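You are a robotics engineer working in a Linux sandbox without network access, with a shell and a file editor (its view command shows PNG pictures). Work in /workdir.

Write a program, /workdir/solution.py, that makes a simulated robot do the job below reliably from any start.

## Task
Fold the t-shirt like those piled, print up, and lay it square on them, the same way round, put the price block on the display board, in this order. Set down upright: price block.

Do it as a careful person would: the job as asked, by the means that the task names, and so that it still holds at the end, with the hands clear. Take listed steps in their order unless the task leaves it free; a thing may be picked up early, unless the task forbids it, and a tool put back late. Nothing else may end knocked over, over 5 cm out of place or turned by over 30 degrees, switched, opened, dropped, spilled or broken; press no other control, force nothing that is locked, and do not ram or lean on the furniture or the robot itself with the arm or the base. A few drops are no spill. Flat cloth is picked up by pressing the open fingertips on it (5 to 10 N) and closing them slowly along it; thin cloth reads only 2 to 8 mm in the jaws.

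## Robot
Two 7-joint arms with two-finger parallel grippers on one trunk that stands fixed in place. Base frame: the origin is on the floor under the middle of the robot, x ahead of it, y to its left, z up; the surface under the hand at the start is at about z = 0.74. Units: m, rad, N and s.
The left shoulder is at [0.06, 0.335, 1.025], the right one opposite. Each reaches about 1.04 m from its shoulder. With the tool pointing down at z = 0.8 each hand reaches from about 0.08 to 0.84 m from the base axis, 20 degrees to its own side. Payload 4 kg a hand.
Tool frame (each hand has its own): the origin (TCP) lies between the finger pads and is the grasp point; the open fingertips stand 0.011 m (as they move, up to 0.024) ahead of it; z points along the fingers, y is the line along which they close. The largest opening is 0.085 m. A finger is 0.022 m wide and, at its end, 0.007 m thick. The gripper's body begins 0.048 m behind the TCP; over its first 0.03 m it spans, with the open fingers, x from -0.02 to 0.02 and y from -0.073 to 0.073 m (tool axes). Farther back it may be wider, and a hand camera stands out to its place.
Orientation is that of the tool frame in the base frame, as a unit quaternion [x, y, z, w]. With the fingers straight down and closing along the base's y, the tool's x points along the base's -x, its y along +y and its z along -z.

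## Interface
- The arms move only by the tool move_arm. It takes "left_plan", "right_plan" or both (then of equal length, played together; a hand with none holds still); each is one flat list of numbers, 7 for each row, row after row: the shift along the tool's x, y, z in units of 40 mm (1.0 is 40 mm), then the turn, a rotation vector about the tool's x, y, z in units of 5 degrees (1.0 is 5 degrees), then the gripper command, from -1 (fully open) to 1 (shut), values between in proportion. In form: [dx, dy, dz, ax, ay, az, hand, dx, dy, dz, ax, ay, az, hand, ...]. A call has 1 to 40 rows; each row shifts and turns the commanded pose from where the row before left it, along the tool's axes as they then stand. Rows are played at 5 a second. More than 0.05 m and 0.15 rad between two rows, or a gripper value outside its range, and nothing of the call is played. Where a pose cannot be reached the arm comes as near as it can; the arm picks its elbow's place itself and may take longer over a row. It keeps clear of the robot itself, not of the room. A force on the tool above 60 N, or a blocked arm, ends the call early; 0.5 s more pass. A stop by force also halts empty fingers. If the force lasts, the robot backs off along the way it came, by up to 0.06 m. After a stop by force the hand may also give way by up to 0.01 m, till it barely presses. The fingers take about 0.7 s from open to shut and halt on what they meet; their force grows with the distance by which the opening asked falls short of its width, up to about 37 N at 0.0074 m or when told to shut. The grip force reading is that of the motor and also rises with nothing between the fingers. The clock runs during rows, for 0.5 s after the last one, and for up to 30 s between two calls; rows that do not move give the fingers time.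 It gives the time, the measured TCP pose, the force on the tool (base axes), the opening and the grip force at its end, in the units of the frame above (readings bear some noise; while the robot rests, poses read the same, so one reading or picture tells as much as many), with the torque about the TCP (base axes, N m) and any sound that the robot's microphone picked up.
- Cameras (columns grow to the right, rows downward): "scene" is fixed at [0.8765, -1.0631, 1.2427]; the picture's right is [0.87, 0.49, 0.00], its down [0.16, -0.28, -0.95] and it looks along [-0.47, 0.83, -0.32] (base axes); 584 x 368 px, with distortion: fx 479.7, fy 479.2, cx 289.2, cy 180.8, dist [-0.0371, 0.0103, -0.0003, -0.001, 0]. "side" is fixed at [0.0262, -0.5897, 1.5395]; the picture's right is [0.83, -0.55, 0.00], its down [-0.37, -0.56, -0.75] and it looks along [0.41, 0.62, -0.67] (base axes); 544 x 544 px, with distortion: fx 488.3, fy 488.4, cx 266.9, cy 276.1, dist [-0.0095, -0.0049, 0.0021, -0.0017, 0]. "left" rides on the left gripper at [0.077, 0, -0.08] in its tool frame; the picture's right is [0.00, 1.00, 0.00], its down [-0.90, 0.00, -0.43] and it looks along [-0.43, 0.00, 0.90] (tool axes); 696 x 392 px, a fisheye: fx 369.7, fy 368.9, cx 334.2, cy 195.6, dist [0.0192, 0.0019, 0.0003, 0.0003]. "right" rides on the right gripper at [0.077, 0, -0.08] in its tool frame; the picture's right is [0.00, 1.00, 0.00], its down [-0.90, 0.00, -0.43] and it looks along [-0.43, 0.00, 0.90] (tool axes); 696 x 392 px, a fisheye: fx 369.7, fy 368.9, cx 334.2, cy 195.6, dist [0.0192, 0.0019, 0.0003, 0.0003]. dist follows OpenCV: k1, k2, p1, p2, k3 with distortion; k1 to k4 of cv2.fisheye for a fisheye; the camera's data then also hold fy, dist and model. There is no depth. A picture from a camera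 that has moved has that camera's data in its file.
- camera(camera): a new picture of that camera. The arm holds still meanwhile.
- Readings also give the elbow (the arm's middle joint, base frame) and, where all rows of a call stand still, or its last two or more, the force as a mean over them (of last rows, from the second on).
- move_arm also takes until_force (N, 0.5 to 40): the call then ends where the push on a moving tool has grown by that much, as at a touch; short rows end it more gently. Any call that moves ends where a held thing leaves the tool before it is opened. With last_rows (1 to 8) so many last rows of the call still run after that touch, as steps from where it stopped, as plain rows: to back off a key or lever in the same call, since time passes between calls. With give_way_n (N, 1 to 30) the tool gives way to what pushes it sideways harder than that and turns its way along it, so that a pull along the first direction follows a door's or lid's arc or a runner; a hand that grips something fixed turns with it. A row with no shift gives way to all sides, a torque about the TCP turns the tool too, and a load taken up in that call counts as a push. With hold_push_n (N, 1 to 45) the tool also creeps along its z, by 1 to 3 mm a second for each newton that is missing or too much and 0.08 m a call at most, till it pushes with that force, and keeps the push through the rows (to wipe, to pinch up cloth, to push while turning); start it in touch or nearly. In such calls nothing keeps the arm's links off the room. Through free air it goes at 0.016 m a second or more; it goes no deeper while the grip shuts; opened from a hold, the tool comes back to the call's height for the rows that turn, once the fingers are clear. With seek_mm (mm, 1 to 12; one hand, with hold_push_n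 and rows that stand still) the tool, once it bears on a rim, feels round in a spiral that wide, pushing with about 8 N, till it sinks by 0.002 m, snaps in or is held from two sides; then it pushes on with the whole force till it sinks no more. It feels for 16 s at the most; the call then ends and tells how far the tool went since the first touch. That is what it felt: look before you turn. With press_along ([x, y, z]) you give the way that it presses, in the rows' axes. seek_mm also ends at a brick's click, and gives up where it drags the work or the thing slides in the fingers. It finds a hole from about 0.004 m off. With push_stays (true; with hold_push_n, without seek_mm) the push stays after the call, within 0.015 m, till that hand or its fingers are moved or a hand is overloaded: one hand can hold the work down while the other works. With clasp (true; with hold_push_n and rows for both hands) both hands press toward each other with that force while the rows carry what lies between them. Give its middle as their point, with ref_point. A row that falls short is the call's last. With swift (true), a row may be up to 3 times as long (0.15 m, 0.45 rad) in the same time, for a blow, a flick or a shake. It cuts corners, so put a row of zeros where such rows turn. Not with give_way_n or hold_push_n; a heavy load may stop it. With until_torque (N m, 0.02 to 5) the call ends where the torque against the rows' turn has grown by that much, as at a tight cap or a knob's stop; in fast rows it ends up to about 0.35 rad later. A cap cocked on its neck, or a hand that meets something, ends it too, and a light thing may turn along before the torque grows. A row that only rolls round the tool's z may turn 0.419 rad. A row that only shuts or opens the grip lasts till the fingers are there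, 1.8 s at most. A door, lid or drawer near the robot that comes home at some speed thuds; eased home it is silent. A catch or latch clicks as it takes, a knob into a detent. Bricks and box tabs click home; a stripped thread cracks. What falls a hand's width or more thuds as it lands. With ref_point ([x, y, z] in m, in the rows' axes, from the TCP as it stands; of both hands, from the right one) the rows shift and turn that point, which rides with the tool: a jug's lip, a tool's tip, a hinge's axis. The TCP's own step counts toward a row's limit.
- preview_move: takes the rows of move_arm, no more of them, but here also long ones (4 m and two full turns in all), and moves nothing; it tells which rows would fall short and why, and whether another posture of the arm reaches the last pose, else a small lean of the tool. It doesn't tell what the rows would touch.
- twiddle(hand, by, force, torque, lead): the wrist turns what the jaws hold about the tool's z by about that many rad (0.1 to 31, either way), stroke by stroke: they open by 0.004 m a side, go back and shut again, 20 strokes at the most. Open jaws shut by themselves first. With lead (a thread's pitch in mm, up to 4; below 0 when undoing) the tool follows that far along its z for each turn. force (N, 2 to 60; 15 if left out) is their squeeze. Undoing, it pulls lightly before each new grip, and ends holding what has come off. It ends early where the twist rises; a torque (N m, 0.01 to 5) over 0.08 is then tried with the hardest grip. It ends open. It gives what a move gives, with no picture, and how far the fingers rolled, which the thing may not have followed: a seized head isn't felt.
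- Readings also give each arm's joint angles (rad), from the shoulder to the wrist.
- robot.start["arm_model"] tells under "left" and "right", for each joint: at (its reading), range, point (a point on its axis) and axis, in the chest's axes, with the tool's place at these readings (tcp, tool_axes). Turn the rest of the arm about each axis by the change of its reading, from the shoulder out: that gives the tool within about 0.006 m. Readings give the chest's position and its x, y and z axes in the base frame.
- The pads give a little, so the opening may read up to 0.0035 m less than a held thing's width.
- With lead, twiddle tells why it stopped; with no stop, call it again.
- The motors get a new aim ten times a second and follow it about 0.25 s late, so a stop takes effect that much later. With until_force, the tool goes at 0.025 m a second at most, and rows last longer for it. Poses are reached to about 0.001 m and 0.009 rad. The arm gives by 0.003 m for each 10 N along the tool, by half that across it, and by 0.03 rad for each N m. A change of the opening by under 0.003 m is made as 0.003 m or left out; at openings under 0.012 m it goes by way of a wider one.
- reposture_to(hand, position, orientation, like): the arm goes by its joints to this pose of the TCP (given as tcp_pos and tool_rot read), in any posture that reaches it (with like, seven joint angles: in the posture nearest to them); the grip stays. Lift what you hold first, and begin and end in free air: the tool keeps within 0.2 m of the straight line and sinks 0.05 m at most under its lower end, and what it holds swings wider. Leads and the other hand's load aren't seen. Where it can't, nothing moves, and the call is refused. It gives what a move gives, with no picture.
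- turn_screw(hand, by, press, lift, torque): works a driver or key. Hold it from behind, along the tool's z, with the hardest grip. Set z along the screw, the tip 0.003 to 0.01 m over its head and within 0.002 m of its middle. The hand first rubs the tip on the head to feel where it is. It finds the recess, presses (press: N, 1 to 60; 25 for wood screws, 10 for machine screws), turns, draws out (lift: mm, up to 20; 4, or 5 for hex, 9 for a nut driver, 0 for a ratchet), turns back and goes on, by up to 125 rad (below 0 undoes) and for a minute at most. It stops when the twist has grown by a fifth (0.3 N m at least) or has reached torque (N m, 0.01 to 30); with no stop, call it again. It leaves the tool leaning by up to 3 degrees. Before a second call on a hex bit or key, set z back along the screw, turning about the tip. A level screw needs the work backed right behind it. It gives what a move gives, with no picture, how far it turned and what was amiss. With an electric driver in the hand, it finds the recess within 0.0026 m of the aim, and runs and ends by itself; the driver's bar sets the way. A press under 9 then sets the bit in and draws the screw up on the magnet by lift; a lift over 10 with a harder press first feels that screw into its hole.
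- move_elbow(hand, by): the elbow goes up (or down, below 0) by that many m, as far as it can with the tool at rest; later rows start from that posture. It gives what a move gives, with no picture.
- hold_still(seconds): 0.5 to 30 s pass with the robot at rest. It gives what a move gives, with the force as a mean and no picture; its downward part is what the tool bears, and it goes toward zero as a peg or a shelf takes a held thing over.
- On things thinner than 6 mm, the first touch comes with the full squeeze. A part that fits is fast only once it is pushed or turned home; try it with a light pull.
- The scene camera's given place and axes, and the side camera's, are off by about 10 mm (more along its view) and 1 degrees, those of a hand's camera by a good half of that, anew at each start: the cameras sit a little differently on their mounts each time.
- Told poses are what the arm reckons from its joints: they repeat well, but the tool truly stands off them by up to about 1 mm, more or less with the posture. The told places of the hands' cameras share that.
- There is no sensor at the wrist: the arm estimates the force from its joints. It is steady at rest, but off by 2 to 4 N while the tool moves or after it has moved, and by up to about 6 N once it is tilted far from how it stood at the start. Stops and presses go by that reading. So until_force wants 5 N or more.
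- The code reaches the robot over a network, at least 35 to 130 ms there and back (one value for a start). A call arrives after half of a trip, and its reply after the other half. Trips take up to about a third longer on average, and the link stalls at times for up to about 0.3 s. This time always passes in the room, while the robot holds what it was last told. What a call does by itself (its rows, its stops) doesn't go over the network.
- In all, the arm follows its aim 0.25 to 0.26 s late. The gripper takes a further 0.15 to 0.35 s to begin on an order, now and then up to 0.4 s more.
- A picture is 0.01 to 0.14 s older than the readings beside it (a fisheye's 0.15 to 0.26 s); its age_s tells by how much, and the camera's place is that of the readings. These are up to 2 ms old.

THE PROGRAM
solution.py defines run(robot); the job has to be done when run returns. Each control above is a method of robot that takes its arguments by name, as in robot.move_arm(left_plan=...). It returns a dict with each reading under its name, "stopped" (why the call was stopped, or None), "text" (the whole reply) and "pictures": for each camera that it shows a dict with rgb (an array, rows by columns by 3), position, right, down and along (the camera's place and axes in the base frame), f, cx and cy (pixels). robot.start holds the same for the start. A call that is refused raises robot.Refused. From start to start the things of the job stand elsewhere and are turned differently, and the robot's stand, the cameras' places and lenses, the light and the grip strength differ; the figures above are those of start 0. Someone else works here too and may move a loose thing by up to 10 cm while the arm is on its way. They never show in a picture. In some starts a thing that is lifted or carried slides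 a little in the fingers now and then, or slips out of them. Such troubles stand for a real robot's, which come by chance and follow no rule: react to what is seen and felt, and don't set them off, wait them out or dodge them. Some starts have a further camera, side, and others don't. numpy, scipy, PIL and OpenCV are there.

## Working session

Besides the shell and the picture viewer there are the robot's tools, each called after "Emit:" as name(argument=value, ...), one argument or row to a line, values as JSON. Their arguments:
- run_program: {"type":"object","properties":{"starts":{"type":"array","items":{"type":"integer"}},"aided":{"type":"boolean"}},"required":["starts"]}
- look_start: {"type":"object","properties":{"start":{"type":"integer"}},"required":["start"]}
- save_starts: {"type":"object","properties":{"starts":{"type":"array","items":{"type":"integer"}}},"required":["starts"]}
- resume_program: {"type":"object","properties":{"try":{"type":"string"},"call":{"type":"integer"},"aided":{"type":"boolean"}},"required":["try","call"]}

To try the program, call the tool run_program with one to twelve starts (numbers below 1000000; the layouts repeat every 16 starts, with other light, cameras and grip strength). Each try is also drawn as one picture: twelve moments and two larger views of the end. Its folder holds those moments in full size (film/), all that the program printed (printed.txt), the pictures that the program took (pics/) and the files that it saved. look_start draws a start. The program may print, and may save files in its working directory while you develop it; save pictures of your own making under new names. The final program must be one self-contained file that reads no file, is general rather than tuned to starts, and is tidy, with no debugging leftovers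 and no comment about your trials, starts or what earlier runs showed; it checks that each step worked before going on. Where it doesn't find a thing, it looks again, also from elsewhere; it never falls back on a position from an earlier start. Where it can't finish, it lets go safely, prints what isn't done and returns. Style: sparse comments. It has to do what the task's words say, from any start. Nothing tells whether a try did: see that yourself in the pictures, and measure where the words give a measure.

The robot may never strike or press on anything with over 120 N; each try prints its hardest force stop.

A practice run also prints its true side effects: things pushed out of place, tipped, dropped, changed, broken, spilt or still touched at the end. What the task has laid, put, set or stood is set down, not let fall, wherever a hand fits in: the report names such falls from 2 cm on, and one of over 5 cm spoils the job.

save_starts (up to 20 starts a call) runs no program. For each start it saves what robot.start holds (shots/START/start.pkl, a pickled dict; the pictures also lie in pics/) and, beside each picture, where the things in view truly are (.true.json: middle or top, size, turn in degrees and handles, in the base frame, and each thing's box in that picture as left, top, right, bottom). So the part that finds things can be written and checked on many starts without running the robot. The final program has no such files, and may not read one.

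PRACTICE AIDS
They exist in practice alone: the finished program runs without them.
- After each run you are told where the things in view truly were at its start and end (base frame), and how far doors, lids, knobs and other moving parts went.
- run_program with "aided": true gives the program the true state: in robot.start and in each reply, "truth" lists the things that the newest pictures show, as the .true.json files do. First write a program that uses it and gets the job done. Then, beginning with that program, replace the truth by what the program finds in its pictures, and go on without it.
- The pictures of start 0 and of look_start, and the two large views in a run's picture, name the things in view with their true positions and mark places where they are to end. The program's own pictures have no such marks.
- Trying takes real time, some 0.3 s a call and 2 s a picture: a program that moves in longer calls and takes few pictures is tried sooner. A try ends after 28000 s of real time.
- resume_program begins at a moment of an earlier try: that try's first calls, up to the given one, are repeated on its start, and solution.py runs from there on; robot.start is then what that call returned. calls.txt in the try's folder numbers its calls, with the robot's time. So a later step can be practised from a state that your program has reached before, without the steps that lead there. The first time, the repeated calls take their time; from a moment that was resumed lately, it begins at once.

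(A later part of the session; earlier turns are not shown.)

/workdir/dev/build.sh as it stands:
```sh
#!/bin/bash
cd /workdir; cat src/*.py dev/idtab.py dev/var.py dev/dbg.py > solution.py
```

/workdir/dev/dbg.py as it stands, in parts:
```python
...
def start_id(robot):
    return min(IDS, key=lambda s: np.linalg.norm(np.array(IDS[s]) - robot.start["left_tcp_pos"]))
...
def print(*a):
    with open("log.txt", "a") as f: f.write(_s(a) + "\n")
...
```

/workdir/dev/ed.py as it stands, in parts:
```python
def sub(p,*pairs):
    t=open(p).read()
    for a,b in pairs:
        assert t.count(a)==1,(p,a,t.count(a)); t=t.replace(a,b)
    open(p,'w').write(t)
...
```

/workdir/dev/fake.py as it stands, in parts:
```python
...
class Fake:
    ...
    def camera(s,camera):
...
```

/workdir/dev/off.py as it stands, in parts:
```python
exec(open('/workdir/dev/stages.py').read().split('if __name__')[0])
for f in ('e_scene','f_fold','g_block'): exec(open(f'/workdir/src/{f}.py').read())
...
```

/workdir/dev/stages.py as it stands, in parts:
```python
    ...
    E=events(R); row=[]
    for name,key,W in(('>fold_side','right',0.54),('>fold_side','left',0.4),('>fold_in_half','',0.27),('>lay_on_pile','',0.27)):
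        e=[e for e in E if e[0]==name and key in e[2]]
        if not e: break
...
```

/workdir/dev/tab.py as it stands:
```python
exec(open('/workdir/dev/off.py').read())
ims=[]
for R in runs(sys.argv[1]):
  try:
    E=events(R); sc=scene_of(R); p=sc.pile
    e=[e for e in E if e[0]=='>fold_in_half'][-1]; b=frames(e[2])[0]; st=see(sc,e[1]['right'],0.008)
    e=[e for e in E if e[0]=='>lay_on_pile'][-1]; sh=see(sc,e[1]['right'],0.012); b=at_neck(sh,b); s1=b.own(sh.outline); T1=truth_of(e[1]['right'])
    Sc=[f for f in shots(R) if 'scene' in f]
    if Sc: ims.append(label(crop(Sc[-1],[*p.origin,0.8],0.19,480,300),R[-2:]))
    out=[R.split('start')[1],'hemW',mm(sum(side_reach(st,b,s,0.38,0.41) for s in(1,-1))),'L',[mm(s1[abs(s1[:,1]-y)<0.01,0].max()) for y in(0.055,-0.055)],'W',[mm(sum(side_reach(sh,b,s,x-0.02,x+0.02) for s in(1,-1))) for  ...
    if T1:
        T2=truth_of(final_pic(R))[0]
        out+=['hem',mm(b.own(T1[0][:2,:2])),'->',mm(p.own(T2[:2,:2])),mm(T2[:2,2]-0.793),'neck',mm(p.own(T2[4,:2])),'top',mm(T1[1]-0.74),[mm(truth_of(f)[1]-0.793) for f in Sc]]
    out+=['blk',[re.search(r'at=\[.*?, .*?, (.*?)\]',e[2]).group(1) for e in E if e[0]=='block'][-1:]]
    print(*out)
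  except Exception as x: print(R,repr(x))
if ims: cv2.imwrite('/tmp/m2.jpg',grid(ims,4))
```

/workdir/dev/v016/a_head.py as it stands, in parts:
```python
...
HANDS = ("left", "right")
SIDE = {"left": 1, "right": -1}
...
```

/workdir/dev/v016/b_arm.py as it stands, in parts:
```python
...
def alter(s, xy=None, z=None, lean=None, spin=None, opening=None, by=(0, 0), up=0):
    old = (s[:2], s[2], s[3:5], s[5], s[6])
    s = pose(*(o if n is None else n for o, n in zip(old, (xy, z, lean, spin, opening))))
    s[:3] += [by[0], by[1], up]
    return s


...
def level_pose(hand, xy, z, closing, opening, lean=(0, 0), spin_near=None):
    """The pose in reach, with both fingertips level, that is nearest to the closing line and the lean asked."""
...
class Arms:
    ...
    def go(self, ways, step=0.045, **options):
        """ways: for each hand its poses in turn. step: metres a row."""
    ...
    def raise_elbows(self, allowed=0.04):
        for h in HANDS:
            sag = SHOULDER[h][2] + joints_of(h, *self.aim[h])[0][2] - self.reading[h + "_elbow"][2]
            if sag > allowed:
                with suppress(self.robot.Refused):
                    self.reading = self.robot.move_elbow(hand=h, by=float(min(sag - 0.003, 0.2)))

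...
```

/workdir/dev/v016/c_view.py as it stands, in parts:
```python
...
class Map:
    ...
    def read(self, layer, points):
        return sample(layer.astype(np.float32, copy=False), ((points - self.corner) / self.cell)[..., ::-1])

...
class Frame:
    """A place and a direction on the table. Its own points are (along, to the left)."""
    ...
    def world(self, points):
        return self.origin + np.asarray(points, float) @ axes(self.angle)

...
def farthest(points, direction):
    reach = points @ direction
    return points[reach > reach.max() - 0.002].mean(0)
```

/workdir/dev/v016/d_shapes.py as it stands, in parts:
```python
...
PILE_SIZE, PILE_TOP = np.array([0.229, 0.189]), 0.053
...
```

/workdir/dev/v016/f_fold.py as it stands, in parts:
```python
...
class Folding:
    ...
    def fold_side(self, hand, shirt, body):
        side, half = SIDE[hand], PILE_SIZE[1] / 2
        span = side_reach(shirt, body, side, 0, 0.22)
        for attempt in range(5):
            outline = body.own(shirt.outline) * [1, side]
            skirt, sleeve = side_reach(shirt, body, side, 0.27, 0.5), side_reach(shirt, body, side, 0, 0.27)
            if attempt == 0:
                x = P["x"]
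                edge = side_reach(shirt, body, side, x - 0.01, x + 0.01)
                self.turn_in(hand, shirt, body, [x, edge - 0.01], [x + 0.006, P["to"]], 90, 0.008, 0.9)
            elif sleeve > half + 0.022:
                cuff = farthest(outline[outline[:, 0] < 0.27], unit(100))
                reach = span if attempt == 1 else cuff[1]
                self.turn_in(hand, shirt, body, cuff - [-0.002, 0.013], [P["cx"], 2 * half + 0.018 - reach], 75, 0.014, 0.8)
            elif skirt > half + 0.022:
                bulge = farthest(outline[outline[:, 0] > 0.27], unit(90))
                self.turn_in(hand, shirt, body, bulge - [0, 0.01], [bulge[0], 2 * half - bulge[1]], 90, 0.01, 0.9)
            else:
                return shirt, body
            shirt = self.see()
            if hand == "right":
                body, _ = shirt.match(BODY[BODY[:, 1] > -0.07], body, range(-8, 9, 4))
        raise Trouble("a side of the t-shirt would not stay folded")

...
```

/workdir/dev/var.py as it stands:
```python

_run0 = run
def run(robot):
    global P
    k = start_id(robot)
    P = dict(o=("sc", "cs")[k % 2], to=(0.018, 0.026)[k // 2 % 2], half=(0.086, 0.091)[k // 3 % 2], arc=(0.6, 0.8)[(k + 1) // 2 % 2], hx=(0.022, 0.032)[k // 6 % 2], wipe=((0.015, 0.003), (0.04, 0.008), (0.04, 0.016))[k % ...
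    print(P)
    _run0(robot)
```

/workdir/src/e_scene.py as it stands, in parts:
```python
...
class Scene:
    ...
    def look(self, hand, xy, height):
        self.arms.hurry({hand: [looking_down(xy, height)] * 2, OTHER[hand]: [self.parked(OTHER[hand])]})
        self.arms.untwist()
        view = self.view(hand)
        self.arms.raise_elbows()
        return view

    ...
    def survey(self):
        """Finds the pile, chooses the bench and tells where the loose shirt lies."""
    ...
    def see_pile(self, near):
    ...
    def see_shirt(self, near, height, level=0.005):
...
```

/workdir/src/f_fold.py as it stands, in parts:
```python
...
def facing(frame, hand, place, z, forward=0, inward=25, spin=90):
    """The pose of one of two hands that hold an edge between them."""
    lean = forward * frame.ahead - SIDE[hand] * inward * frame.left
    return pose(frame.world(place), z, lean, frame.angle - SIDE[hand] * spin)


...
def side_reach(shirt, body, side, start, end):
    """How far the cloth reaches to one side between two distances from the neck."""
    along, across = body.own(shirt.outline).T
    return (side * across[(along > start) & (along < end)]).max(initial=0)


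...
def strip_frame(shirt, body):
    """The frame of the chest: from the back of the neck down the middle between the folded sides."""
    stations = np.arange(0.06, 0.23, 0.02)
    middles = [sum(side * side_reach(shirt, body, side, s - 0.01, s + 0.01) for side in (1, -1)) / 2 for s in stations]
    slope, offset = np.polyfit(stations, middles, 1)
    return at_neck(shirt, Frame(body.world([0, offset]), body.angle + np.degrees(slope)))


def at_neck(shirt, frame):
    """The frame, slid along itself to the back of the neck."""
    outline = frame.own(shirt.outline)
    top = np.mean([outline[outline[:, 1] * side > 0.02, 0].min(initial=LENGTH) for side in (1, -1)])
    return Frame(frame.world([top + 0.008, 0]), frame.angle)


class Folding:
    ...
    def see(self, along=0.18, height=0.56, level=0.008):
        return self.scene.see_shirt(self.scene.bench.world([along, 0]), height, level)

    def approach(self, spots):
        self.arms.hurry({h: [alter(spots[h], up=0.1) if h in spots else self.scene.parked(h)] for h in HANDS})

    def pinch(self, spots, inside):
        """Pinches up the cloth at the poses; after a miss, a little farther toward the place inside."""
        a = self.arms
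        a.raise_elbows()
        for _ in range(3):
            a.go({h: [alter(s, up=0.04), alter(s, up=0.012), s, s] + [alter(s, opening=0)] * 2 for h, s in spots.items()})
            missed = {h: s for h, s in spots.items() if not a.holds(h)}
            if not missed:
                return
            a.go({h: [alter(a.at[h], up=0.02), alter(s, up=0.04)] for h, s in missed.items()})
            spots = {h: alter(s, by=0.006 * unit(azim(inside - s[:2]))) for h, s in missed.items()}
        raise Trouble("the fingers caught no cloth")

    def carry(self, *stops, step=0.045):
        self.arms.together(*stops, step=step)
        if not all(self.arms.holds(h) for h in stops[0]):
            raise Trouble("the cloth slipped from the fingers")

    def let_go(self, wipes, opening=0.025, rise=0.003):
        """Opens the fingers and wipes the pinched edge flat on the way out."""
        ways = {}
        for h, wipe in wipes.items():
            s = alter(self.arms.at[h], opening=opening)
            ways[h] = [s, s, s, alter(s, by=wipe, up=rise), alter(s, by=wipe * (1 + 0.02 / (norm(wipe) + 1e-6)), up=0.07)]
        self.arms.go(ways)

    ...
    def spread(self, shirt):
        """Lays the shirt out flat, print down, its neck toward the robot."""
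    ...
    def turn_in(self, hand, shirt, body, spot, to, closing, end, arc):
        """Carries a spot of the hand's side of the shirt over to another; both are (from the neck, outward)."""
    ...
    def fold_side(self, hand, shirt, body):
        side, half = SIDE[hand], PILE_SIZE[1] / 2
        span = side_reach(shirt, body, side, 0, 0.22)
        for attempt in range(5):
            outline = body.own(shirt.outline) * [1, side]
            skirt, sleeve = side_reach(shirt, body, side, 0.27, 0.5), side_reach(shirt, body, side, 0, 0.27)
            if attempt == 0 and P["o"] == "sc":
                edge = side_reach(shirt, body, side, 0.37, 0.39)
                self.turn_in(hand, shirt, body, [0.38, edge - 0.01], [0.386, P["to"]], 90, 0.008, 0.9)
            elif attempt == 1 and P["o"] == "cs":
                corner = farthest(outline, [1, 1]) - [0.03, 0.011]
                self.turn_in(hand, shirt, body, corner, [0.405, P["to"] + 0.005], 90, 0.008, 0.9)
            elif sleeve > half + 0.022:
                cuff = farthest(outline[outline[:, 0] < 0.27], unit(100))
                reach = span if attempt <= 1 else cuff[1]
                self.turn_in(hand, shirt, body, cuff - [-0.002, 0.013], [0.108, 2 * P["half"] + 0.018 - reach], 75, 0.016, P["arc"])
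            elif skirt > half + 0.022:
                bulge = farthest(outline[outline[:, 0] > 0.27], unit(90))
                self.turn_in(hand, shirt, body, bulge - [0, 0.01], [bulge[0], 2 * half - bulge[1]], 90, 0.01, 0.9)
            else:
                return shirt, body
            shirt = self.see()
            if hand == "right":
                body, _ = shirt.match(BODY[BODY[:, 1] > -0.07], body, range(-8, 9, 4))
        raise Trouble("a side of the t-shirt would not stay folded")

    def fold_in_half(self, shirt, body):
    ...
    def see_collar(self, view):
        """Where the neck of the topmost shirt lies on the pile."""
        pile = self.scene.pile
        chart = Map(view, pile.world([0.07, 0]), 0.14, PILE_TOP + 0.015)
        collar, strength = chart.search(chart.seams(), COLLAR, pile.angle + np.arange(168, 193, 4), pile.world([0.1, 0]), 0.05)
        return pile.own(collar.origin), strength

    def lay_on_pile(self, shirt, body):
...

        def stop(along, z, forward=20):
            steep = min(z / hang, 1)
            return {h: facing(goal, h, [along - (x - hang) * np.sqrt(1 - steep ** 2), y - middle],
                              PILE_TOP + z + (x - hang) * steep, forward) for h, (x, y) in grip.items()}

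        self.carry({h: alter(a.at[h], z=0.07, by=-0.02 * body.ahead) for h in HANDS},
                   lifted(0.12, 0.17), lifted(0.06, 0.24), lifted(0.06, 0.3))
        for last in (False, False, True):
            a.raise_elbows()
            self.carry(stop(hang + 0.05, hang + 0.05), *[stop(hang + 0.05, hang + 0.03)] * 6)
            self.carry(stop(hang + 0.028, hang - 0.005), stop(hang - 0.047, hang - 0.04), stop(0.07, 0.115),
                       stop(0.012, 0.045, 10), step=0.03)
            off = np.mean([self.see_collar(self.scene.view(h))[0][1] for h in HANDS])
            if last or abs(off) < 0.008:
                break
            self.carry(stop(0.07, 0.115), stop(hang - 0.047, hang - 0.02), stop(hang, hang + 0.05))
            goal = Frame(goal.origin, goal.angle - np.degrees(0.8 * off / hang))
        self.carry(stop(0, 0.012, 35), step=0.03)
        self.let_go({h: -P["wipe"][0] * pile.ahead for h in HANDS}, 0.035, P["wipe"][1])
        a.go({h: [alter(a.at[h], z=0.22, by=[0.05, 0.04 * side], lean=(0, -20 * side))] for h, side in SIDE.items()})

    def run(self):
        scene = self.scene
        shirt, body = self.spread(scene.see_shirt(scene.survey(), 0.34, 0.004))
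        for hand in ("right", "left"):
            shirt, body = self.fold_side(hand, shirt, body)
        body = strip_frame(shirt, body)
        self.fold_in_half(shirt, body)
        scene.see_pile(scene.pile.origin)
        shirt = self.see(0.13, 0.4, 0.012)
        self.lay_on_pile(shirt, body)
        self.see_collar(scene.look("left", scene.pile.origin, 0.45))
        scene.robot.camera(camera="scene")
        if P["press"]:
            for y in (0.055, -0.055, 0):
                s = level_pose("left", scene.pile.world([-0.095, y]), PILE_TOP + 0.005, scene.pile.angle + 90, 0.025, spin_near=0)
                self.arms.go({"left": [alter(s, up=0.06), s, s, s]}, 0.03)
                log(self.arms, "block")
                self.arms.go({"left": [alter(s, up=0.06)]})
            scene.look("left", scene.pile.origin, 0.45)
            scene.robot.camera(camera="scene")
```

View /tmp/m1.jpg

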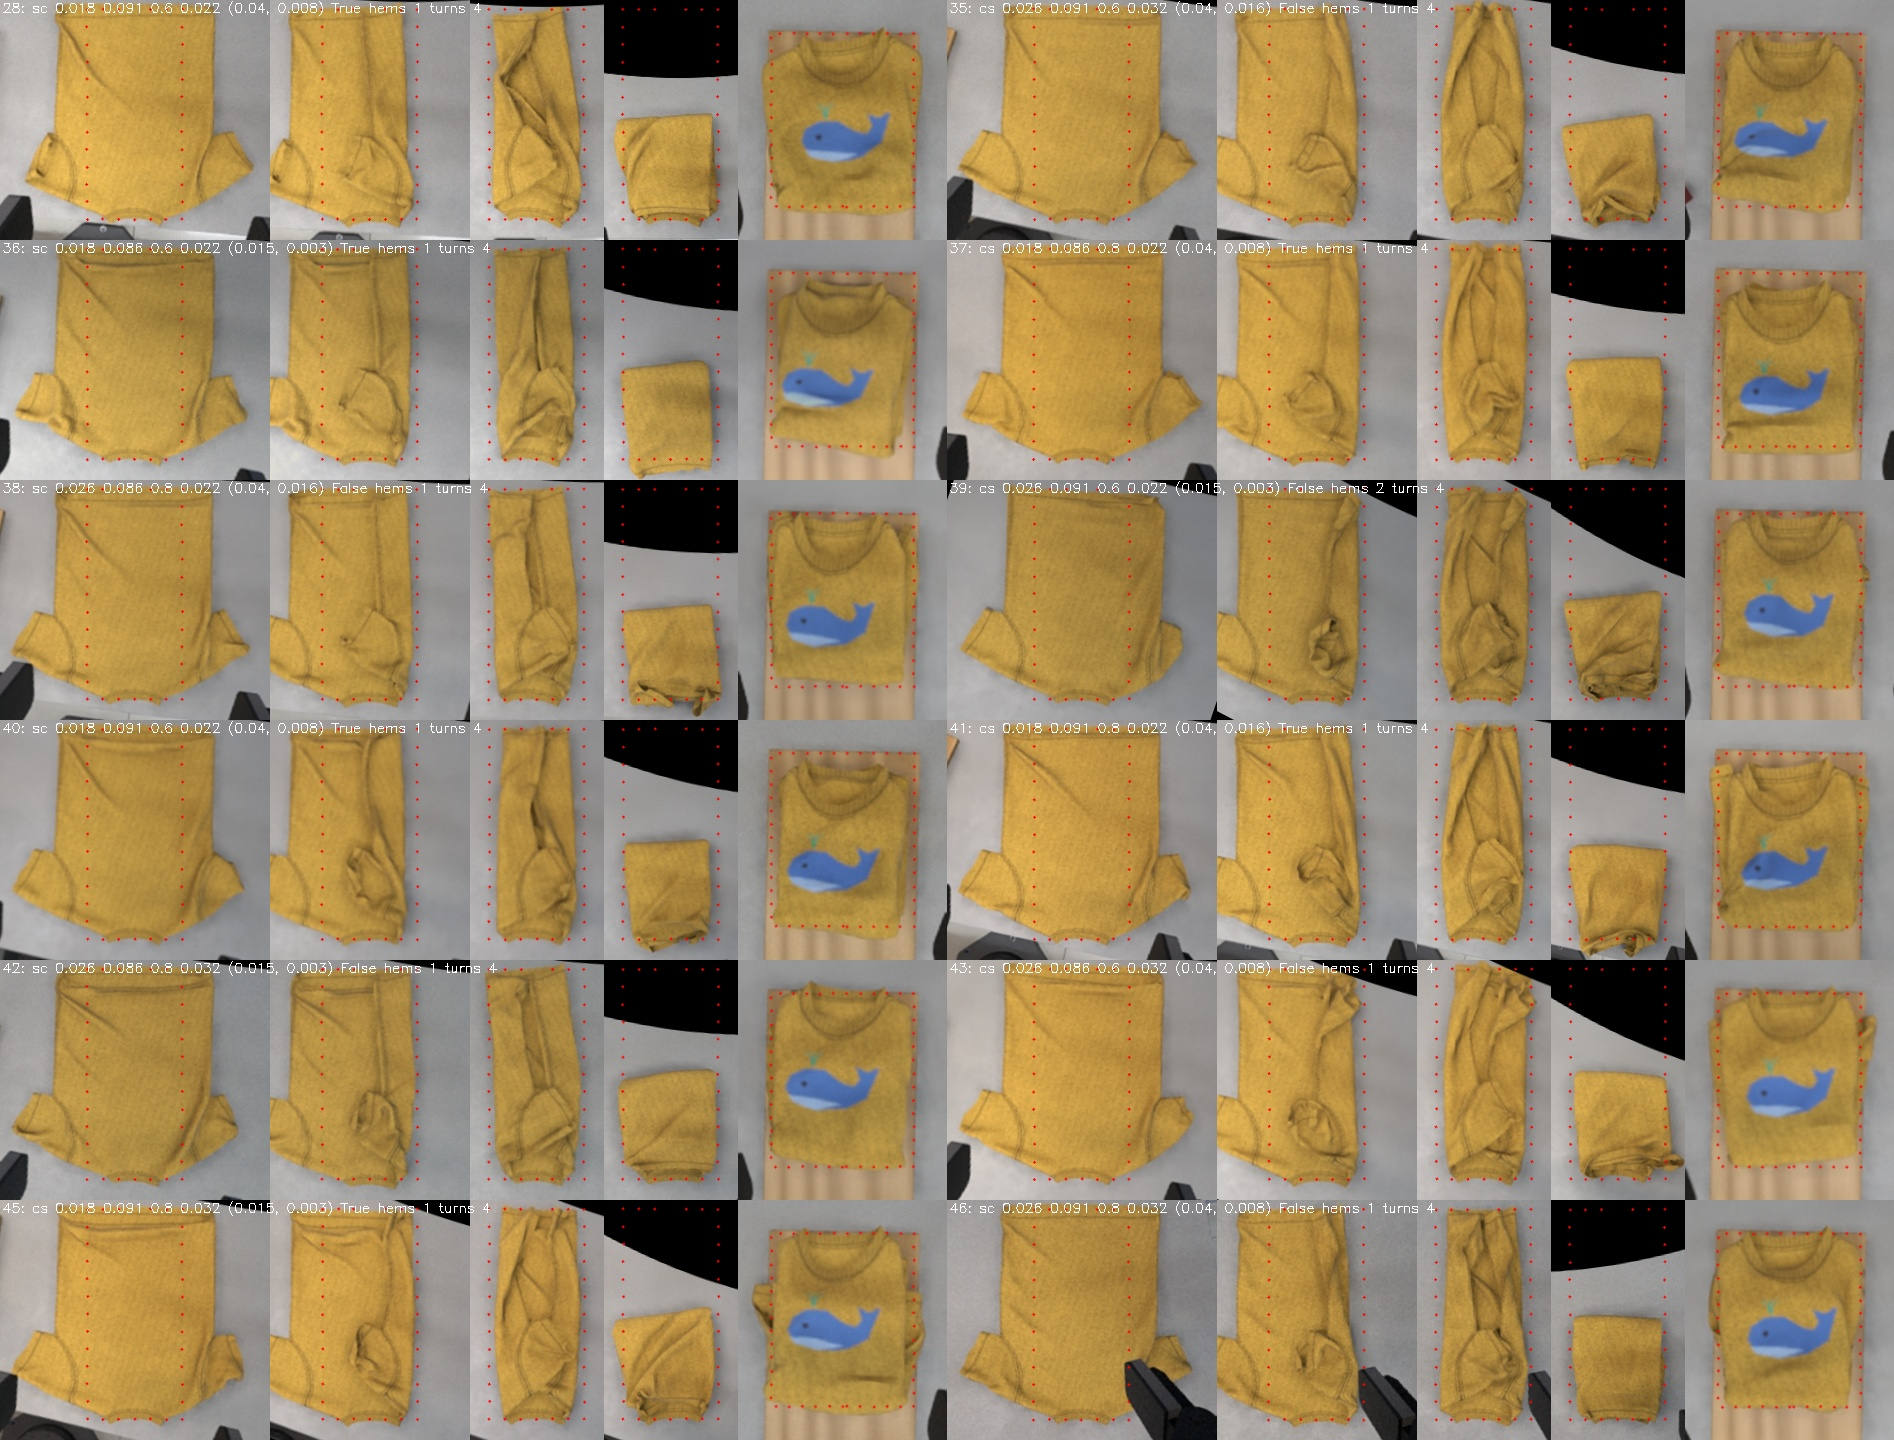

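View /tmp/m2.jpg

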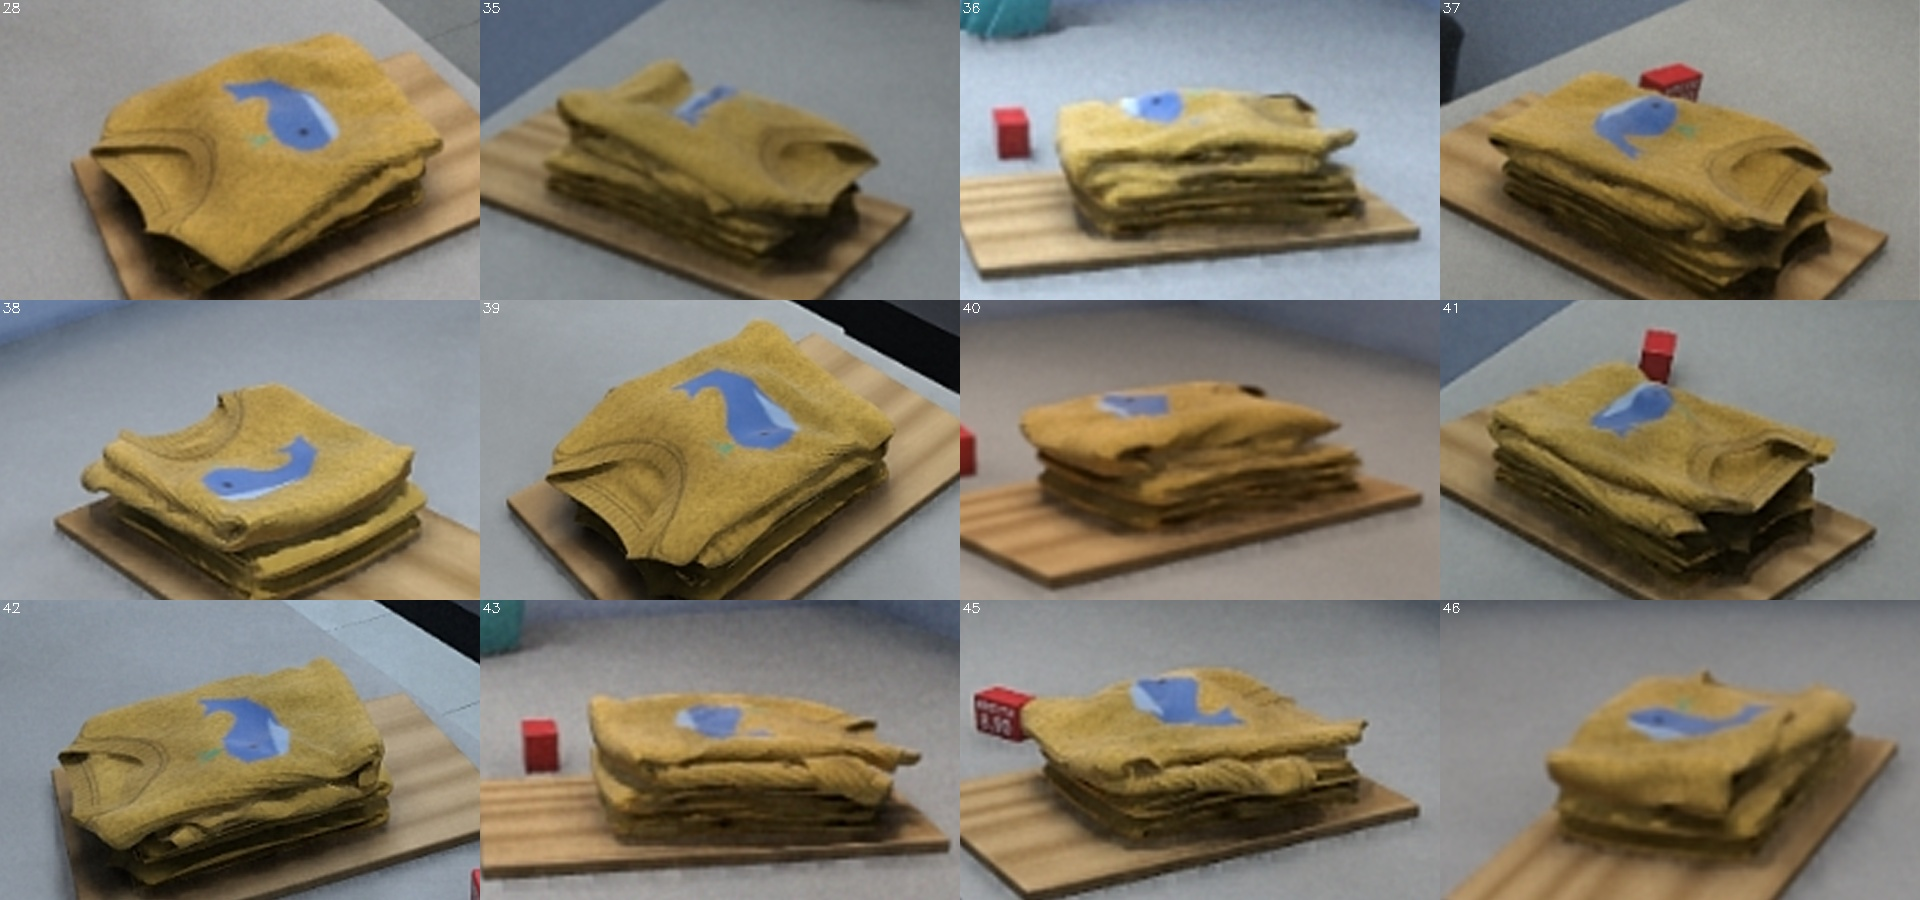

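```bash
cd /workdir && cat dev/ed.py && mkdir -p dev/v017 && cp src/*.py dev/v017/ && python3 - <<'E'
exec(open('dev/ed.py').read())
p='src/f_fold.py'
sub(p,
('''            if attempt == 0 and P["o"] == "sc":
                edge = side_reach(shirt, body, side, 0.37, 0.39)
                self.turn_in(hand, shirt, body, [0.38, edge - 0.01], [0.386, P["to"]], 90, 0.008, 0.9)
            elif attempt == 1 and P["o"] == "cs":
                corner = farthest(outline, [1, 1]) - [0.03, 0.011]
                self.turn_in(hand, shirt, body, corner, [0.405, P["to"] + 0.005], 90, 0.008, 0.9)
''','''            if attempt == 0:
                edge = side_reach(shirt, body, side, 0.37, 0.39)
                self.turn_in(hand, shirt, body, [0.38, edge - 0.01], [0.386, P["to"]], 90, 0.008, 0.9)
'''),
('75, 0.016, P["arc"])','75, 0.016, 0.7)'),
)
s=open(p).read()
a=s.index('        for last in (False, False, True):'); b=s.index('        self.carry(stop(0, 0.012, 35), step=0.03)')
s=s[:a]+'''        a.raise_elbows()
        self.carry(stop(hang + 0.06, hang + 0.05), stop(hang + 0.06, hang - 0.035))
        self.carry(stop(hang + 0.03, hang - 0.06), stop(hang - 0.03, 0.11), stop(0.09, 0.07), stop(0.012, 0.04, 10), step=0.03)
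'''+s[b:]
a=s.index('    def run(self):')
s=s[:a]+'''    def lay_as_loop(self, shirt, body):
        """Hangs the packet from its open end and lays it, fold first, away from the robot, which turns it print up."""
        a, pile = self.arms, self.scene.pile
        body = at_neck(shirt, body)
        depth, half = P["w"] / 2 - 0.008, 0.074
        spots = {h: level_pose(h, body.world([depth, side * half]), 0, body.angle, P["w"], -side * 25 * body.left, -80 * side)
                 for h, side in SIDE.items()}
        self.approach(spots)
        self.pinch(spots, shirt.middle)
        self.scene.robot.camera(camera="scene")
        goal = Frame(pile.world([0.096 - depth - 0.01, 0]), pile.angle)

        def stop(frame, along, z, forward=0):
            return {h: facing(frame, h, [along, side * (half + 0.002)], z, forward) for h, side in SIDE.items()}

        self.carry({h: alter(a.at[h], z=0.07, by=0.015 * body.ahead) for h in HANDS},
                   stop(body, 0.09, 0.17), stop(body, 0.12, 0.24), stop(body, 0.12, 0.3))
        a.raise_elbows()
        self.carry(stop(goal, -0.21, 0.3), *[stop(goal, -0.21, 0.27)] * 3)
        self.scene.robot.camera(camera="scene")
        self.carry(*(stop(goal, along, PILE_TOP + z, forward) for along, z, forward in
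                     ((-0.195, 0.18, 0), (-0.135, 0.15, 0), (-0.06, 0.1, -10), (-0.012, 0.045, -20), (0, 0.012, -25))), step=0.03)
        self.scene.robot.camera(camera="scene")
        self.let_go({h: P["wipe"][0] * pile.ahead for h in HANDS}, 0.04, P["wipe"][1])
        a.go({h: [alter(a.at[h], z=0.22, by=[-0.05, 0.04 * side], lean=(0, -20 * side))] for h, side in SIDE.items()})

    def run(self):
        scene = self.scene
        shirt, body = self.spread(scene.see_shirt(scene.survey(), 0.34, 0.004))
        for hand in ("right", "left"):
            shirt, body = self.fold_side(hand, shirt, body)
        body = strip_frame(shirt, body)
        self.fold_in_half(shirt, body)
        scene.see_pile(scene.pile.origin)
        shirt = self.see(0.13, 0.4, 0.012)
        (self.lay_as_loop if P["m"] == "A" else self.lay_on_pile)(shirt, body)
        self.see_collar(scene.look("left", scene.pile.origin, 0.45))
        scene.robot.camera(camera="scene")


'''
open(p,'w').write(s)
open('dev/var.py','w').write('''
_run0 = run
def run(robot):
    global P
    k = start_id(robot)
    if k % 4 == 3:
        P = dict(m="K", to=0.015, half=0.09, hx=0.03, wipe=(0.04, 0.008))
    else:
        P = dict(m="A", to=(0.035, 0.045)[k % 2], half=0.091, hx=(0.022, 0.03, 0.036)[k % 4], w=(0.05, 0.06, 0.07)[k % 4], wipe=((0.0, 0.01), (0.025, 0.012), (0.045, 0.016))[k % 3])
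    print(P)
    _run0(robot)
''')
sub('dev/stages.py',("('>lay_on_pile','',0.27)):","('>lay_on_pile >lay_as_loop','',0.27)):"),("if e[0]==name and key in e[2]","if e[0] in name.split() and key in e[2]"))
sub('dev/tab.py',("if e[0]=='>lay_on_pile'","if e[0] in('>lay_on_pile','>lay_as_loop')"),("for f in Sc]]","for f in Sc[-1:]]]"))
E
dev/build.sh; python3 dev/fake.py 32 | tail -12 | cut -c1-220;  python3 dev/fake.py 35 | tail -2| cut -c1-220
```

```text
def sub(p,*pairs):
    t=open(p).read()
    for a,b in pairs:
        assert t.count(a)==1,(p,a,t.count(a)); t=t.replace(a,b)
    open(p,'w').write(t)
def between(p,a,b,new):
    t=open(p).read(); assert t.count(a)==1,(a,t.count(a)); i=t.index(a); j=t.index(b,i+1) if b else len(t)
    open(p,'w').write(t[:i]+new+t[j:])
find [0.404, 0.467] 6.6 True #76
>move #76  [0.404, 0.467] 6.6
   pic 78 left truth [[0.456, -0.396, 0.741], [0.523, -0.366, 0.741], [0.608, -0.445, 0.741], [0.454, -0.311, 0.741]] [0.617, -0.363, 0.745] 0.2 0.851
spot [0.405, 0.467] 6.5 True #78
   pic 81 left truth [[0.456, -0.396, 0.741], [0.523, -0.366, 0.741], [0.608, -0.445, 0.741], [0.454, -0.311, 0.741]] [0.617, -0.363, 0.745] 0.2 0.851
block t=145 real=5 | l at=[0.377, 0.209, 0.015] w=56.0 F=[0.0, 0.0, 0.0] o=[4, 1, 16] | r at=[0.51, -0.698, 0.22] w=35.0 F=[0.0, 0.0, 0.0] o=[0, 10, 0]
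   pic 85 left truth [[0.456, -0.396, 0.741], [0.523, -0.366, 0.741], [0.608, -0.445, 0.741], [0.454, -0.311, 0.741]] [0.617, -0.363, 0.745] 0.2 0.851
match [0.504, 0.247] 16.2 0.737 #85
spot [0.377, 0.211] 16.4 True #85
find [0.377, 0.211] 16.4 True #85
END real 5

END real 4
```

Emit:
run_program(
  starts=[32,33,34,35,36,37,38,39,40,41,42,43],
  aided=true,
)

```text
start 32: the program ran to its end; ended at 197 s after 93 calls; force stops 0; side effects: none; picture: runs/018_start32/film.png
truly, at the start (base frame, m): yellow t-shirt middle [0.53, -0.367, 0.772], its own corners (two of the hem, then the upper outer ends) [[0.456, -0.396, 0.741], [0.523, -0.366, 0.741], [0.608, -0.445, 0.741], [0.454, -0.311, 0.741]], the middle of its top edge [0.617, -0.363, 0.745], 20% lying open; price block middle [0.403, 0.467, 0.758], turned -84.0 degrees; display board top [0.376, 0.209, 0.752], turned -74.0 degrees; folded yellow t-shirt middle [0.534, 0.253, 0.783], turned -73.0 degrees; folded yellow t-shirt middle [0.536, 0.256, 0.762], turned -74.0 degrees; display board middle [0.501, 0.245, 0.746], turned -74.0 degrees
truly, at the end (base frame, m): yellow t-shirt middle [0.469, 0.2, 0.786], its own corners (two of the hem, then the upper outer ends) [[0.621, 0.299, 0.8], [0.622, 0.231, 0.822], [0.416, 0.15, 0.768], [0.439, 0.116, 0.772]], the middle of its top edge [0.358, 0.081, 0.747], 45% lying open; price block middle [0.374, 0.208, 0.777], turned -74.0 degrees; display board top [0.376, 0.209, 0.752], turned -74.0 degrees; folded yellow t-shirt middle [0.534, 0.253, 0.783], turned -73.0 degrees

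start 33: the program ran to its end; ended at 201 s after 85 calls; force stops 0; side effects: none; picture: runs/018_start33/film.png
truly, at the start (base frame, m): yellow t-shirt middle [0.639, -0.446, 0.772], its own corners (two of the hem, then the upper outer ends) [[0.561, -0.434, 0.741], [0.633, -0.441, 0.741], [0.666, -0.553, 0.741], [0.602, -0.359, 0.741]], the middle of its top edge [0.716, -0.487, 0.745], 21% lying open; price block middle [0.585, 0.312, 0.758], turned -87.0 degrees; display board top [0.515, 0.114, 0.752], turned -88.0 degrees; folded yellow t-shirt middle [0.679, 0.118, 0.783], turned -87.0 degrees; display board middle [0.645, 0.119, 0.746], turned -88.0 degrees; folded yellow t-shirt middle [0.681, 0.121, 0.762], turned -89.0 degrees
truly, at the end (base frame, m): yellow t-shirt middle [0.611, 0.099, 0.789], its own corners (two of the hem, then the upper outer ends) [[0.728, 0.132, 0.825], [0.739, 0.06, 0.826], [0.539, 0.117, 0.759], [0.507, 0.057, 0.765]], the middle of its top edge [0.478, 0.018, 0.754], 40% lying open; price block middle [0.51, 0.119, 0.777], turned -89.0 degrees; display board top [0.515, 0.114, 0.752], turned -88.0 degrees; folded yellow t-shirt middle [0.679, 0.118, 0.783], turned -87.0 degrees; display board middle [0.645, 0.119, 0.746], turned -88.0 degrees; folded yellow t-shirt middle [0.681, 0.121, 0.762], turned -89.0 degrees

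start 34: the program ran to its end; ended at 193 s after 84 calls; force stops 0; side effects: none; picture: runs/018_start34/film.png
truly, at the start (base frame, m): yellow t-shirt middle [0.652, -0.438, 0.772], its own corners (two of the hem, then the upper outer ends) [[0.573, -0.447, 0.741], [0.645, -0.435, 0.741], [0.707, -0.534, 0.741], [0.592, -0.365, 0.741]], the middle of its top edge [0.737, -0.456, 0.745], 21% lying open; price block middle [0.511, 0.403, 0.758], turned -84.0 degrees; display board top [0.46, 0.152, 0.752], turned -87.0 degrees; folded yellow t-shirt middle [0.624, 0.158, 0.783], turned -86.0 degrees; folded yellow t-shirt middle [0.626, 0.161, 0.762], turned -88.0 degrees; display board middle [0.59, 0.158, 0.746], turned -87.0 degrees
truly, at the end (base frame, m): yellow t-shirt middle [0.623, 0.167, 0.815], its own corners (two of the hem, then the upper outer ends) [[0.693, 0.177, 0.84], [0.68, 0.111, 0.809], [0.602, 0.177, 0.82], [0.608, 0.109, 0.807]], the middle of its top edge [0.645, 0.223, 0.837], 24% lying open; price block middle [0.456, 0.151, 0.77], turned -87.0 degrees; display board top [0.46, 0.152, 0.752], turned -87.0 degrees; folded yellow t-shirt middle [0.624, 0.158, 0.783], turned -86.0 degrees; display board middle [0.59, 0.158, 0.746], turned -87.0 degrees; folded yellow t-shirt middle [0.626, 0.161, 0.762], turned -88.0 degrees

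start 35: the program ran to its end; ended at 184 s after 81 calls; force stops 0; side effects: none; picture: runs/018_start35/film.png
truly, at the start (base frame, m): yellow t-shirt middle [0.681, -0.469, 0.772], its own corners (two of the hem, then the upper outer ends) [[0.604, -0.449, 0.741], [0.676, -0.463, 0.741], [0.697, -0.578, 0.741], [0.652, -0.379, 0.741]], the middle of its top edge [0.754, -0.516, 0.745], 21% lying open; price block middle [0.519, 0.378, 0.758], turned -63.0 degrees; display board top [0.461, 0.207, 0.752], turned -97.0 degrees; folded yellow t-shirt middle [0.623, 0.185, 0.783], turned -96.0 degrees; display board middle [0.59, 0.191, 0.746], turned -97.0 degrees; folded yellow t-shirt middle [0.626, 0.188, 0.762], turned -98.0 degrees
truly, at the end (base frame, m): yellow t-shirt middle [0.623, 0.19, 0.806], its own corners (two of the hem, then the upper outer ends) [[0.741, 0.24, 0.793], [0.703, 0.114, 0.8], [0.659, 0.219, 0.807], [0.658, 0.128, 0.803]], the middle of its top edge [0.739, 0.175, 0.795], 28% lying open; price block middle [0.459, 0.207, 0.77], turned -96.0 degrees; display board top [0.461, 0.207, 0.752], turned -97.0 degrees; folded yellow t-shirt middle [0.622, 0.185, 0.783], turned -96.0 degrees; display board middle [0.59, 0.191, 0.746], turned -97.0 degrees; folded yellow t-shirt middle [0.626, 0.188, 0.762], turned -98.0 degrees

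start 36: the program ran to its end; ended at 221 s after 88 calls; force stops 0; side effects: none; picture: runs/018_start36/film.png
truly, at the start (base frame, m): yellow t-shirt middle [0.443, -0.579, 0.772], its own corners (two of the hem, then the upper outer ends) [[0.364, -0.569, 0.741], [0.437, -0.575, 0.741], [0.473, -0.685, 0.741], [0.403, -0.494, 0.741]], the middle of its top edge [0.521, -0.618, 0.745], 21% lying open; price block middle [0.411, 0.31, 0.758], turned -92.0 degrees; display board top [0.377, 0.084, 0.752], turned -88.0 degrees; folded yellow t-shirt middle [0.54, 0.087, 0.783], turned -88.0 degrees; folded yellow t-shirt middle [0.543, 0.09, 0.762], turned -89.0 degrees; display board middle [0.507, 0.088, 0.746], turned -88.0 degrees
truly, at the end (base frame, m): yellow t-shirt middle [0.483, 0.054, 0.796], its own corners (two of the hem, then the upper outer ends) [[0.576, 0.119, 0.835], [0.593, 0.075, 0.813], [0.41, 0.039, 0.776], [0.46, -0.039, 0.803]], the middle of its top edge [0.38, -0.062, 0.742], 35% lying open; price block middle [0.366, 0.079, 0.773], turned -96.0 degrees; display board top [0.377, 0.084, 0.752], turned -88.0 degrees; folded yellow t-shirt middle [0.54, 0.087, 0.783], turned -88.0 degrees; display board middle [0.507, 0.088, 0.746], turned -88.0 degrees; folded yellow t-shirt middle [0.543, 0.09, 0.762], turned -89.0 degrees

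start 37: the program ran to its end; ended at 201 s after 84 calls; force stops 0; side effects: none; picture: runs/018_start37/film.png
truly, at the start (base frame, m): yellow t-shirt middle [0.505, -0.268, 0.772], its own corners (two of the hem, then the upper outer ends) [[0.426, -0.275, 0.741], [0.498, -0.265, 0.741], [0.557, -0.365, 0.741], [0.448, -0.193, 0.741]], the middle of its top edge [0.589, -0.289, 0.745], 21% lying open; price block middle [0.472, 0.503, 0.758], turned -101.0 degrees; display board top [0.426, 0.291, 0.752], turned -88.0 degrees; folded yellow t-shirt middle [0.589, 0.295, 0.783], turned -87.0 degrees; display board middle [0.556, 0.296, 0.746], turned -88.0 degrees; folded yellow t-shirt middle [0.592, 0.299, 0.762], turned -88.0 degrees
truly, at the end (base frame, m): yellow t-shirt middle [0.604, 0.297, 0.81], its own corners (two of the hem, then the upper outer ends) [[0.72, 0.309, 0.824], [0.721, 0.272, 0.819], [0.576, 0.329, 0.836], [0.6, 0.247, 0.805]], the middle of its top edge [0.677, 0.307, 0.806], 24% lying open; price block middle [0.425, 0.291, 0.77], turned -88.0 degrees; display board top [0.426, 0.291, 0.752], turned -88.0 degrees; folded yellow t-shirt middle [0.589, 0.295, 0.783], turned -87.0 degrees; display board middle [0.556, 0.296, 0.746], turned -88.0 degrees; folded yellow t-shirt middle [0.592, 0.299, 0.762], turned -88.0 degrees

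start 38: the program ran to its end; ended at 182 s after 83 calls; force stops 0; side effects: none; picture: runs/018_start38/film.png
truly, at the start (base frame, m): yellow t-shirt middle [0.707, -0.388, 0.772], its own corners (two of the hem, then the upper outer ends) [[0.63, -0.367, 0.741], [0.701, -0.383, 0.741], [0.722, -0.497, 0.741], [0.679, -0.298, 0.741]], the middle of its top edge [0.779, -0.436, 0.745], 20% lying open; price block middle [0.599, 0.504, 0.758], turned -114.0 degrees; display board top [0.57, 0.258, 0.752], turned -95.0 degrees; folded yellow t-shirt middle [0.732, 0.241, 0.783], turned -95.0 degrees; display board middle [0.699, 0.246, 0.746], turned -95.0 degrees; folded yellow t-shirt middle [0.735, 0.243, 0.762], turned -96.0 degrees
truly, at the end (base frame, m): yellow t-shirt middle [0.721, 0.223, 0.811], its own corners (two of the hem, then the upper outer ends) [[0.8, 0.314, 0.833], [0.872, 0.227, 0.797], [0.679, 0.259, 0.822], [0.692, 0.186, 0.801]], the middle of its top edge [0.733, 0.158, 0.826], 27% lying open; price block middle [0.568, 0.256, 0.77], turned -95.0 degrees; display board top [0.57, 0.258, 0.752], turned -95.0 degrees; folded yellow t-shirt middle [0.732, 0.24, 0.783], turned -95.0 degrees; display board middle [0.699, 0.246, 0.746], turned -95.0 degrees; folded yellow t-shirt middle [0.735, 0.243, 0.762], turned -96.0 degrees

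start 39: the program ran to its end; ended at 213 s after 87 calls; force stops 0; side effects: none; picture: runs/018_start39/film.png
truly, at the start (base frame, m): yellow t-shirt middle [0.389, -0.446, 0.772], its own corners (two of the hem, then the upper outer ends) [[0.313, -0.467, 0.741], [0.382, -0.444, 0.741], [0.458, -0.532, 0.741], [0.32, -0.382, 0.741]], the middle of its top edge [0.476, -0.451, 0.745], 21% lying open; price block middle [0.358, 0.454, 0.758], turned -83.0 degrees; display board top [0.311, 0.197, 0.752], turned -93.0 degrees; folded yellow t-shirt middle [0.474, 0.187, 0.783], turned -92.0 degrees; folded yellow t-shirt middle [0.477, 0.19, 0.762], turned -94.0 degrees; display board middle [0.441, 0.191, 0.746], turned -93.0 degrees
truly, at the end (base frame, m): yellow t-shirt middle [0.459, 0.186, 0.807], its own corners (two of the hem, then the upper outer ends) [[0.568, 0.216, 0.795], [0.555, 0.163, 0.802], [0.483, 0.214, 0.811], [0.48, 0.143, 0.81]], the middle of its top edge [0.576, 0.185, 0.799], 26% lying open; price block middle [0.307, 0.199, 0.77], turned -93.0 degrees; display board top [0.311, 0.197, 0.752], turned -93.0 degrees; folded yellow t-shirt middle [0.474, 0.187, 0.783], turned -92.0 degrees; display board middle [0.441, 0.191, 0.746], turned -93.0 degrees; folded yellow t-shirt middle [0.477, 0.19, 0.762], turned -94.0 degrees

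start 40: the program ran to its end; ended at 199 s after 84 calls; force stops 0; side effects: none; picture: runs/018_start40/film.png
truly, at the start (base frame, m): yellow t-shirt middle [0.563, -0.428, 0.772], its own corners (two of the hem, then the upper outer ends) [[0.484, -0.43, 0.741], [0.557, -0.425, 0.741], [0.609, -0.529, 0.741], [0.511, -0.35, 0.741]], the middle of its top edge [0.647, -0.454, 0.745], 20% lying open; price block middle [0.456, 0.411, 0.758], turned -96.0 degrees; display board top [0.423, 0.177, 0.752], turned -83.0 degrees; folded yellow t-shirt middle [0.585, 0.196, 0.783], turned -82.0 degrees; folded yellow t-shirt middle [0.587, 0.2, 0.762], turned -83.0 degrees; display board middle [0.552, 0.194, 0.746], turned -83.0 degrees
truly, at the end (base frame, m): yellow t-shirt middle [0.522, 0.149, 0.789], its own corners (two of the hem, then the upper outer ends) [[0.63, 0.237, 0.838], [0.645, 0.123, 0.815], [0.464, 0.136, 0.768], [0.413, 0.074, 0.761]], the middle of its top edge [0.425, 0.04, 0.746], 37% lying open; price block middle [0.419, 0.175, 0.773], turned -88.0 degrees; display board top [0.423, 0.177, 0.752], turned -83.0 degrees; folded yellow t-shirt middle [0.585, 0.196, 0.783], turned -82.0 degrees; display board middle [0.552, 0.194, 0.746], turned -83.0 degrees; folded yellow t-shirt middle [0.587, 0.2, 0.762], turned -83.0 degrees

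start 41: the program ran to its end; ended at 178 s after 81 calls; force stops 0; side effects: none; picture: runs/018_start41/film.png
truly, at the start (base frame, m): yellow t-shirt middle [0.601, -0.461, 0.772], its own corners (two of the hem, then the upper outer ends) [[0.522, -0.471, 0.741], [0.594, -0.458, 0.741], [0.656, -0.556, 0.741], [0.541, -0.388, 0.741]], the middle of its top edge [0.686, -0.479, 0.745], 20% lying open; price block middle [0.585, 0.46, 0.758], turned -72.0 degrees; display board top [0.532, 0.229, 0.752], turned -103.0 degrees; folded yellow t-shirt middle [0.691, 0.191, 0.783], turned -102.0 degrees; display board middle [0.659, 0.2, 0.746], turned -103.0 degrees; folded yellow t-shirt middle [0.694, 0.193, 0.762], turned -103.0 degrees
truly, at the end (base frame, m): yellow t-shirt middle [0.707, 0.183, 0.806], its own corners (two of the hem, then the upper outer ends) [[0.847, 0.2, 0.762], [0.85, 0.119, 0.758], [0.659, 0.219, 0.806], [0.675, 0.145, 0.809]], the middle of its top edge [0.686, 0.134, 0.832], 28% lying open; price block middle [0.531, 0.229, 0.77], turned -102.0 degrees; display board top [0.532, 0.229, 0.752], turned -103.0 degrees; folded yellow t-shirt middle [0.691, 0.191, 0.783], turned -102.0 degrees; display board middle [0.659, 0.2, 0.746], turned -103.0 degrees; folded yellow t-shirt middle [0.694, 0.193, 0.762], turned -103.0 degrees

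start 42: the program ran to its end; ended at 210 s after 87 calls; force stops 0; side effects: none; picture: runs/018_start42/film.png
truly, at the start (base frame, m): yellow t-shirt middle [0.622, -0.396, 0.772], its own corners (two of the hem, then the upper outer ends) [[0.548, -0.37, 0.741], [0.618, -0.39, 0.741], [0.63, -0.506, 0.741], [0.601, -0.304, 0.741]], the middle of its top edge [0.691, -0.449, 0.745], 20% lying open; price block middle [0.481, 0.453, 0.758], turned -114.0 degrees; display board top [0.411, 0.251, 0.752], turned -99.0 degrees; folded yellow t-shirt middle [0.572, 0.224, 0.783], turned -98.0 degrees; folded yellow t-shirt middle [0.575, 0.226, 0.762], turned -100.0 degrees; display board middle [0.539, 0.231, 0.746], turned -99.0 degrees
truly, at the end (base frame, m): yellow t-shirt middle [0.6, 0.222, 0.811], its own corners (two of the hem, then the upper outer ends) [[0.701, 0.212, 0.801], [0.701, 0.171, 0.797], [0.58, 0.255, 0.838], [0.587, 0.189, 0.804]], the middle of its top edge [0.65, 0.216, 0.821], 24% lying open; price block middle [0.41, 0.257, 0.77], turned -99.0 degrees; display board top [0.411, 0.251, 0.752], turned -99.0 degrees; folded yellow t-shirt middle [0.572, 0.224, 0.783], turned -98.0 degrees; display board middle [0.539, 0.231, 0.746], turned -99.0 degrees; folded yellow t-shirt middle [0.575, 0.226, 0.762], turned -100.0 degrees

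start 43: the program ran to its end; ended at 197 s after 84 calls; force stops 0; side effects: none; picture: runs/018_start43/film.png
truly, at the start (base frame, m): yellow t-shirt middle [0.592, -0.377, 0.772], its own corners (two of the hem, then the upper outer ends) [[0.514, -0.393, 0.741], [0.584, -0.375, 0.741], [0.655, -0.467, 0.741], [0.526, -0.309, 0.741]], the middle of its top edge [0.678, -0.387, 0.745], 21% lying open; price block middle [0.478, 0.461, 0.758], turned -99.0 degrees; display board top [0.424, 0.271, 0.752], turned -99.0 degrees; folded yellow t-shirt middle [0.585, 0.242, 0.783], turned -99.0 degrees; folded yellow t-shirt middle [0.588, 0.245, 0.762], turned -100.0 degrees; display board middle [0.553, 0.25, 0.746], turned -99.0 degrees
truly, at the end (base frame, m): yellow t-shirt middle [0.574, 0.243, 0.806], its own corners (two of the hem, then the upper outer ends) [[0.678, 0.276, 0.801], [0.678, 0.192, 0.806], [0.594, 0.26, 0.805], [0.604, 0.206, 0.802]], the middle of its top edge [0.691, 0.237, 0.801], 28% lying open; price block middle [0.422, 0.274, 0.77], turned -99.0 degrees; display board top [0.424, 0.271, 0.752], turned -99.0 degrees; folded yellow t-shirt middle [0.585, 0.242, 0.783], turned -99.0 degrees; display board middle [0.553, 0.25, 0.746], turned -99.0 degrees; folded yellow t-shirt middle [0.588, 0.245, 0.762], turned -100.0 degrees
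```

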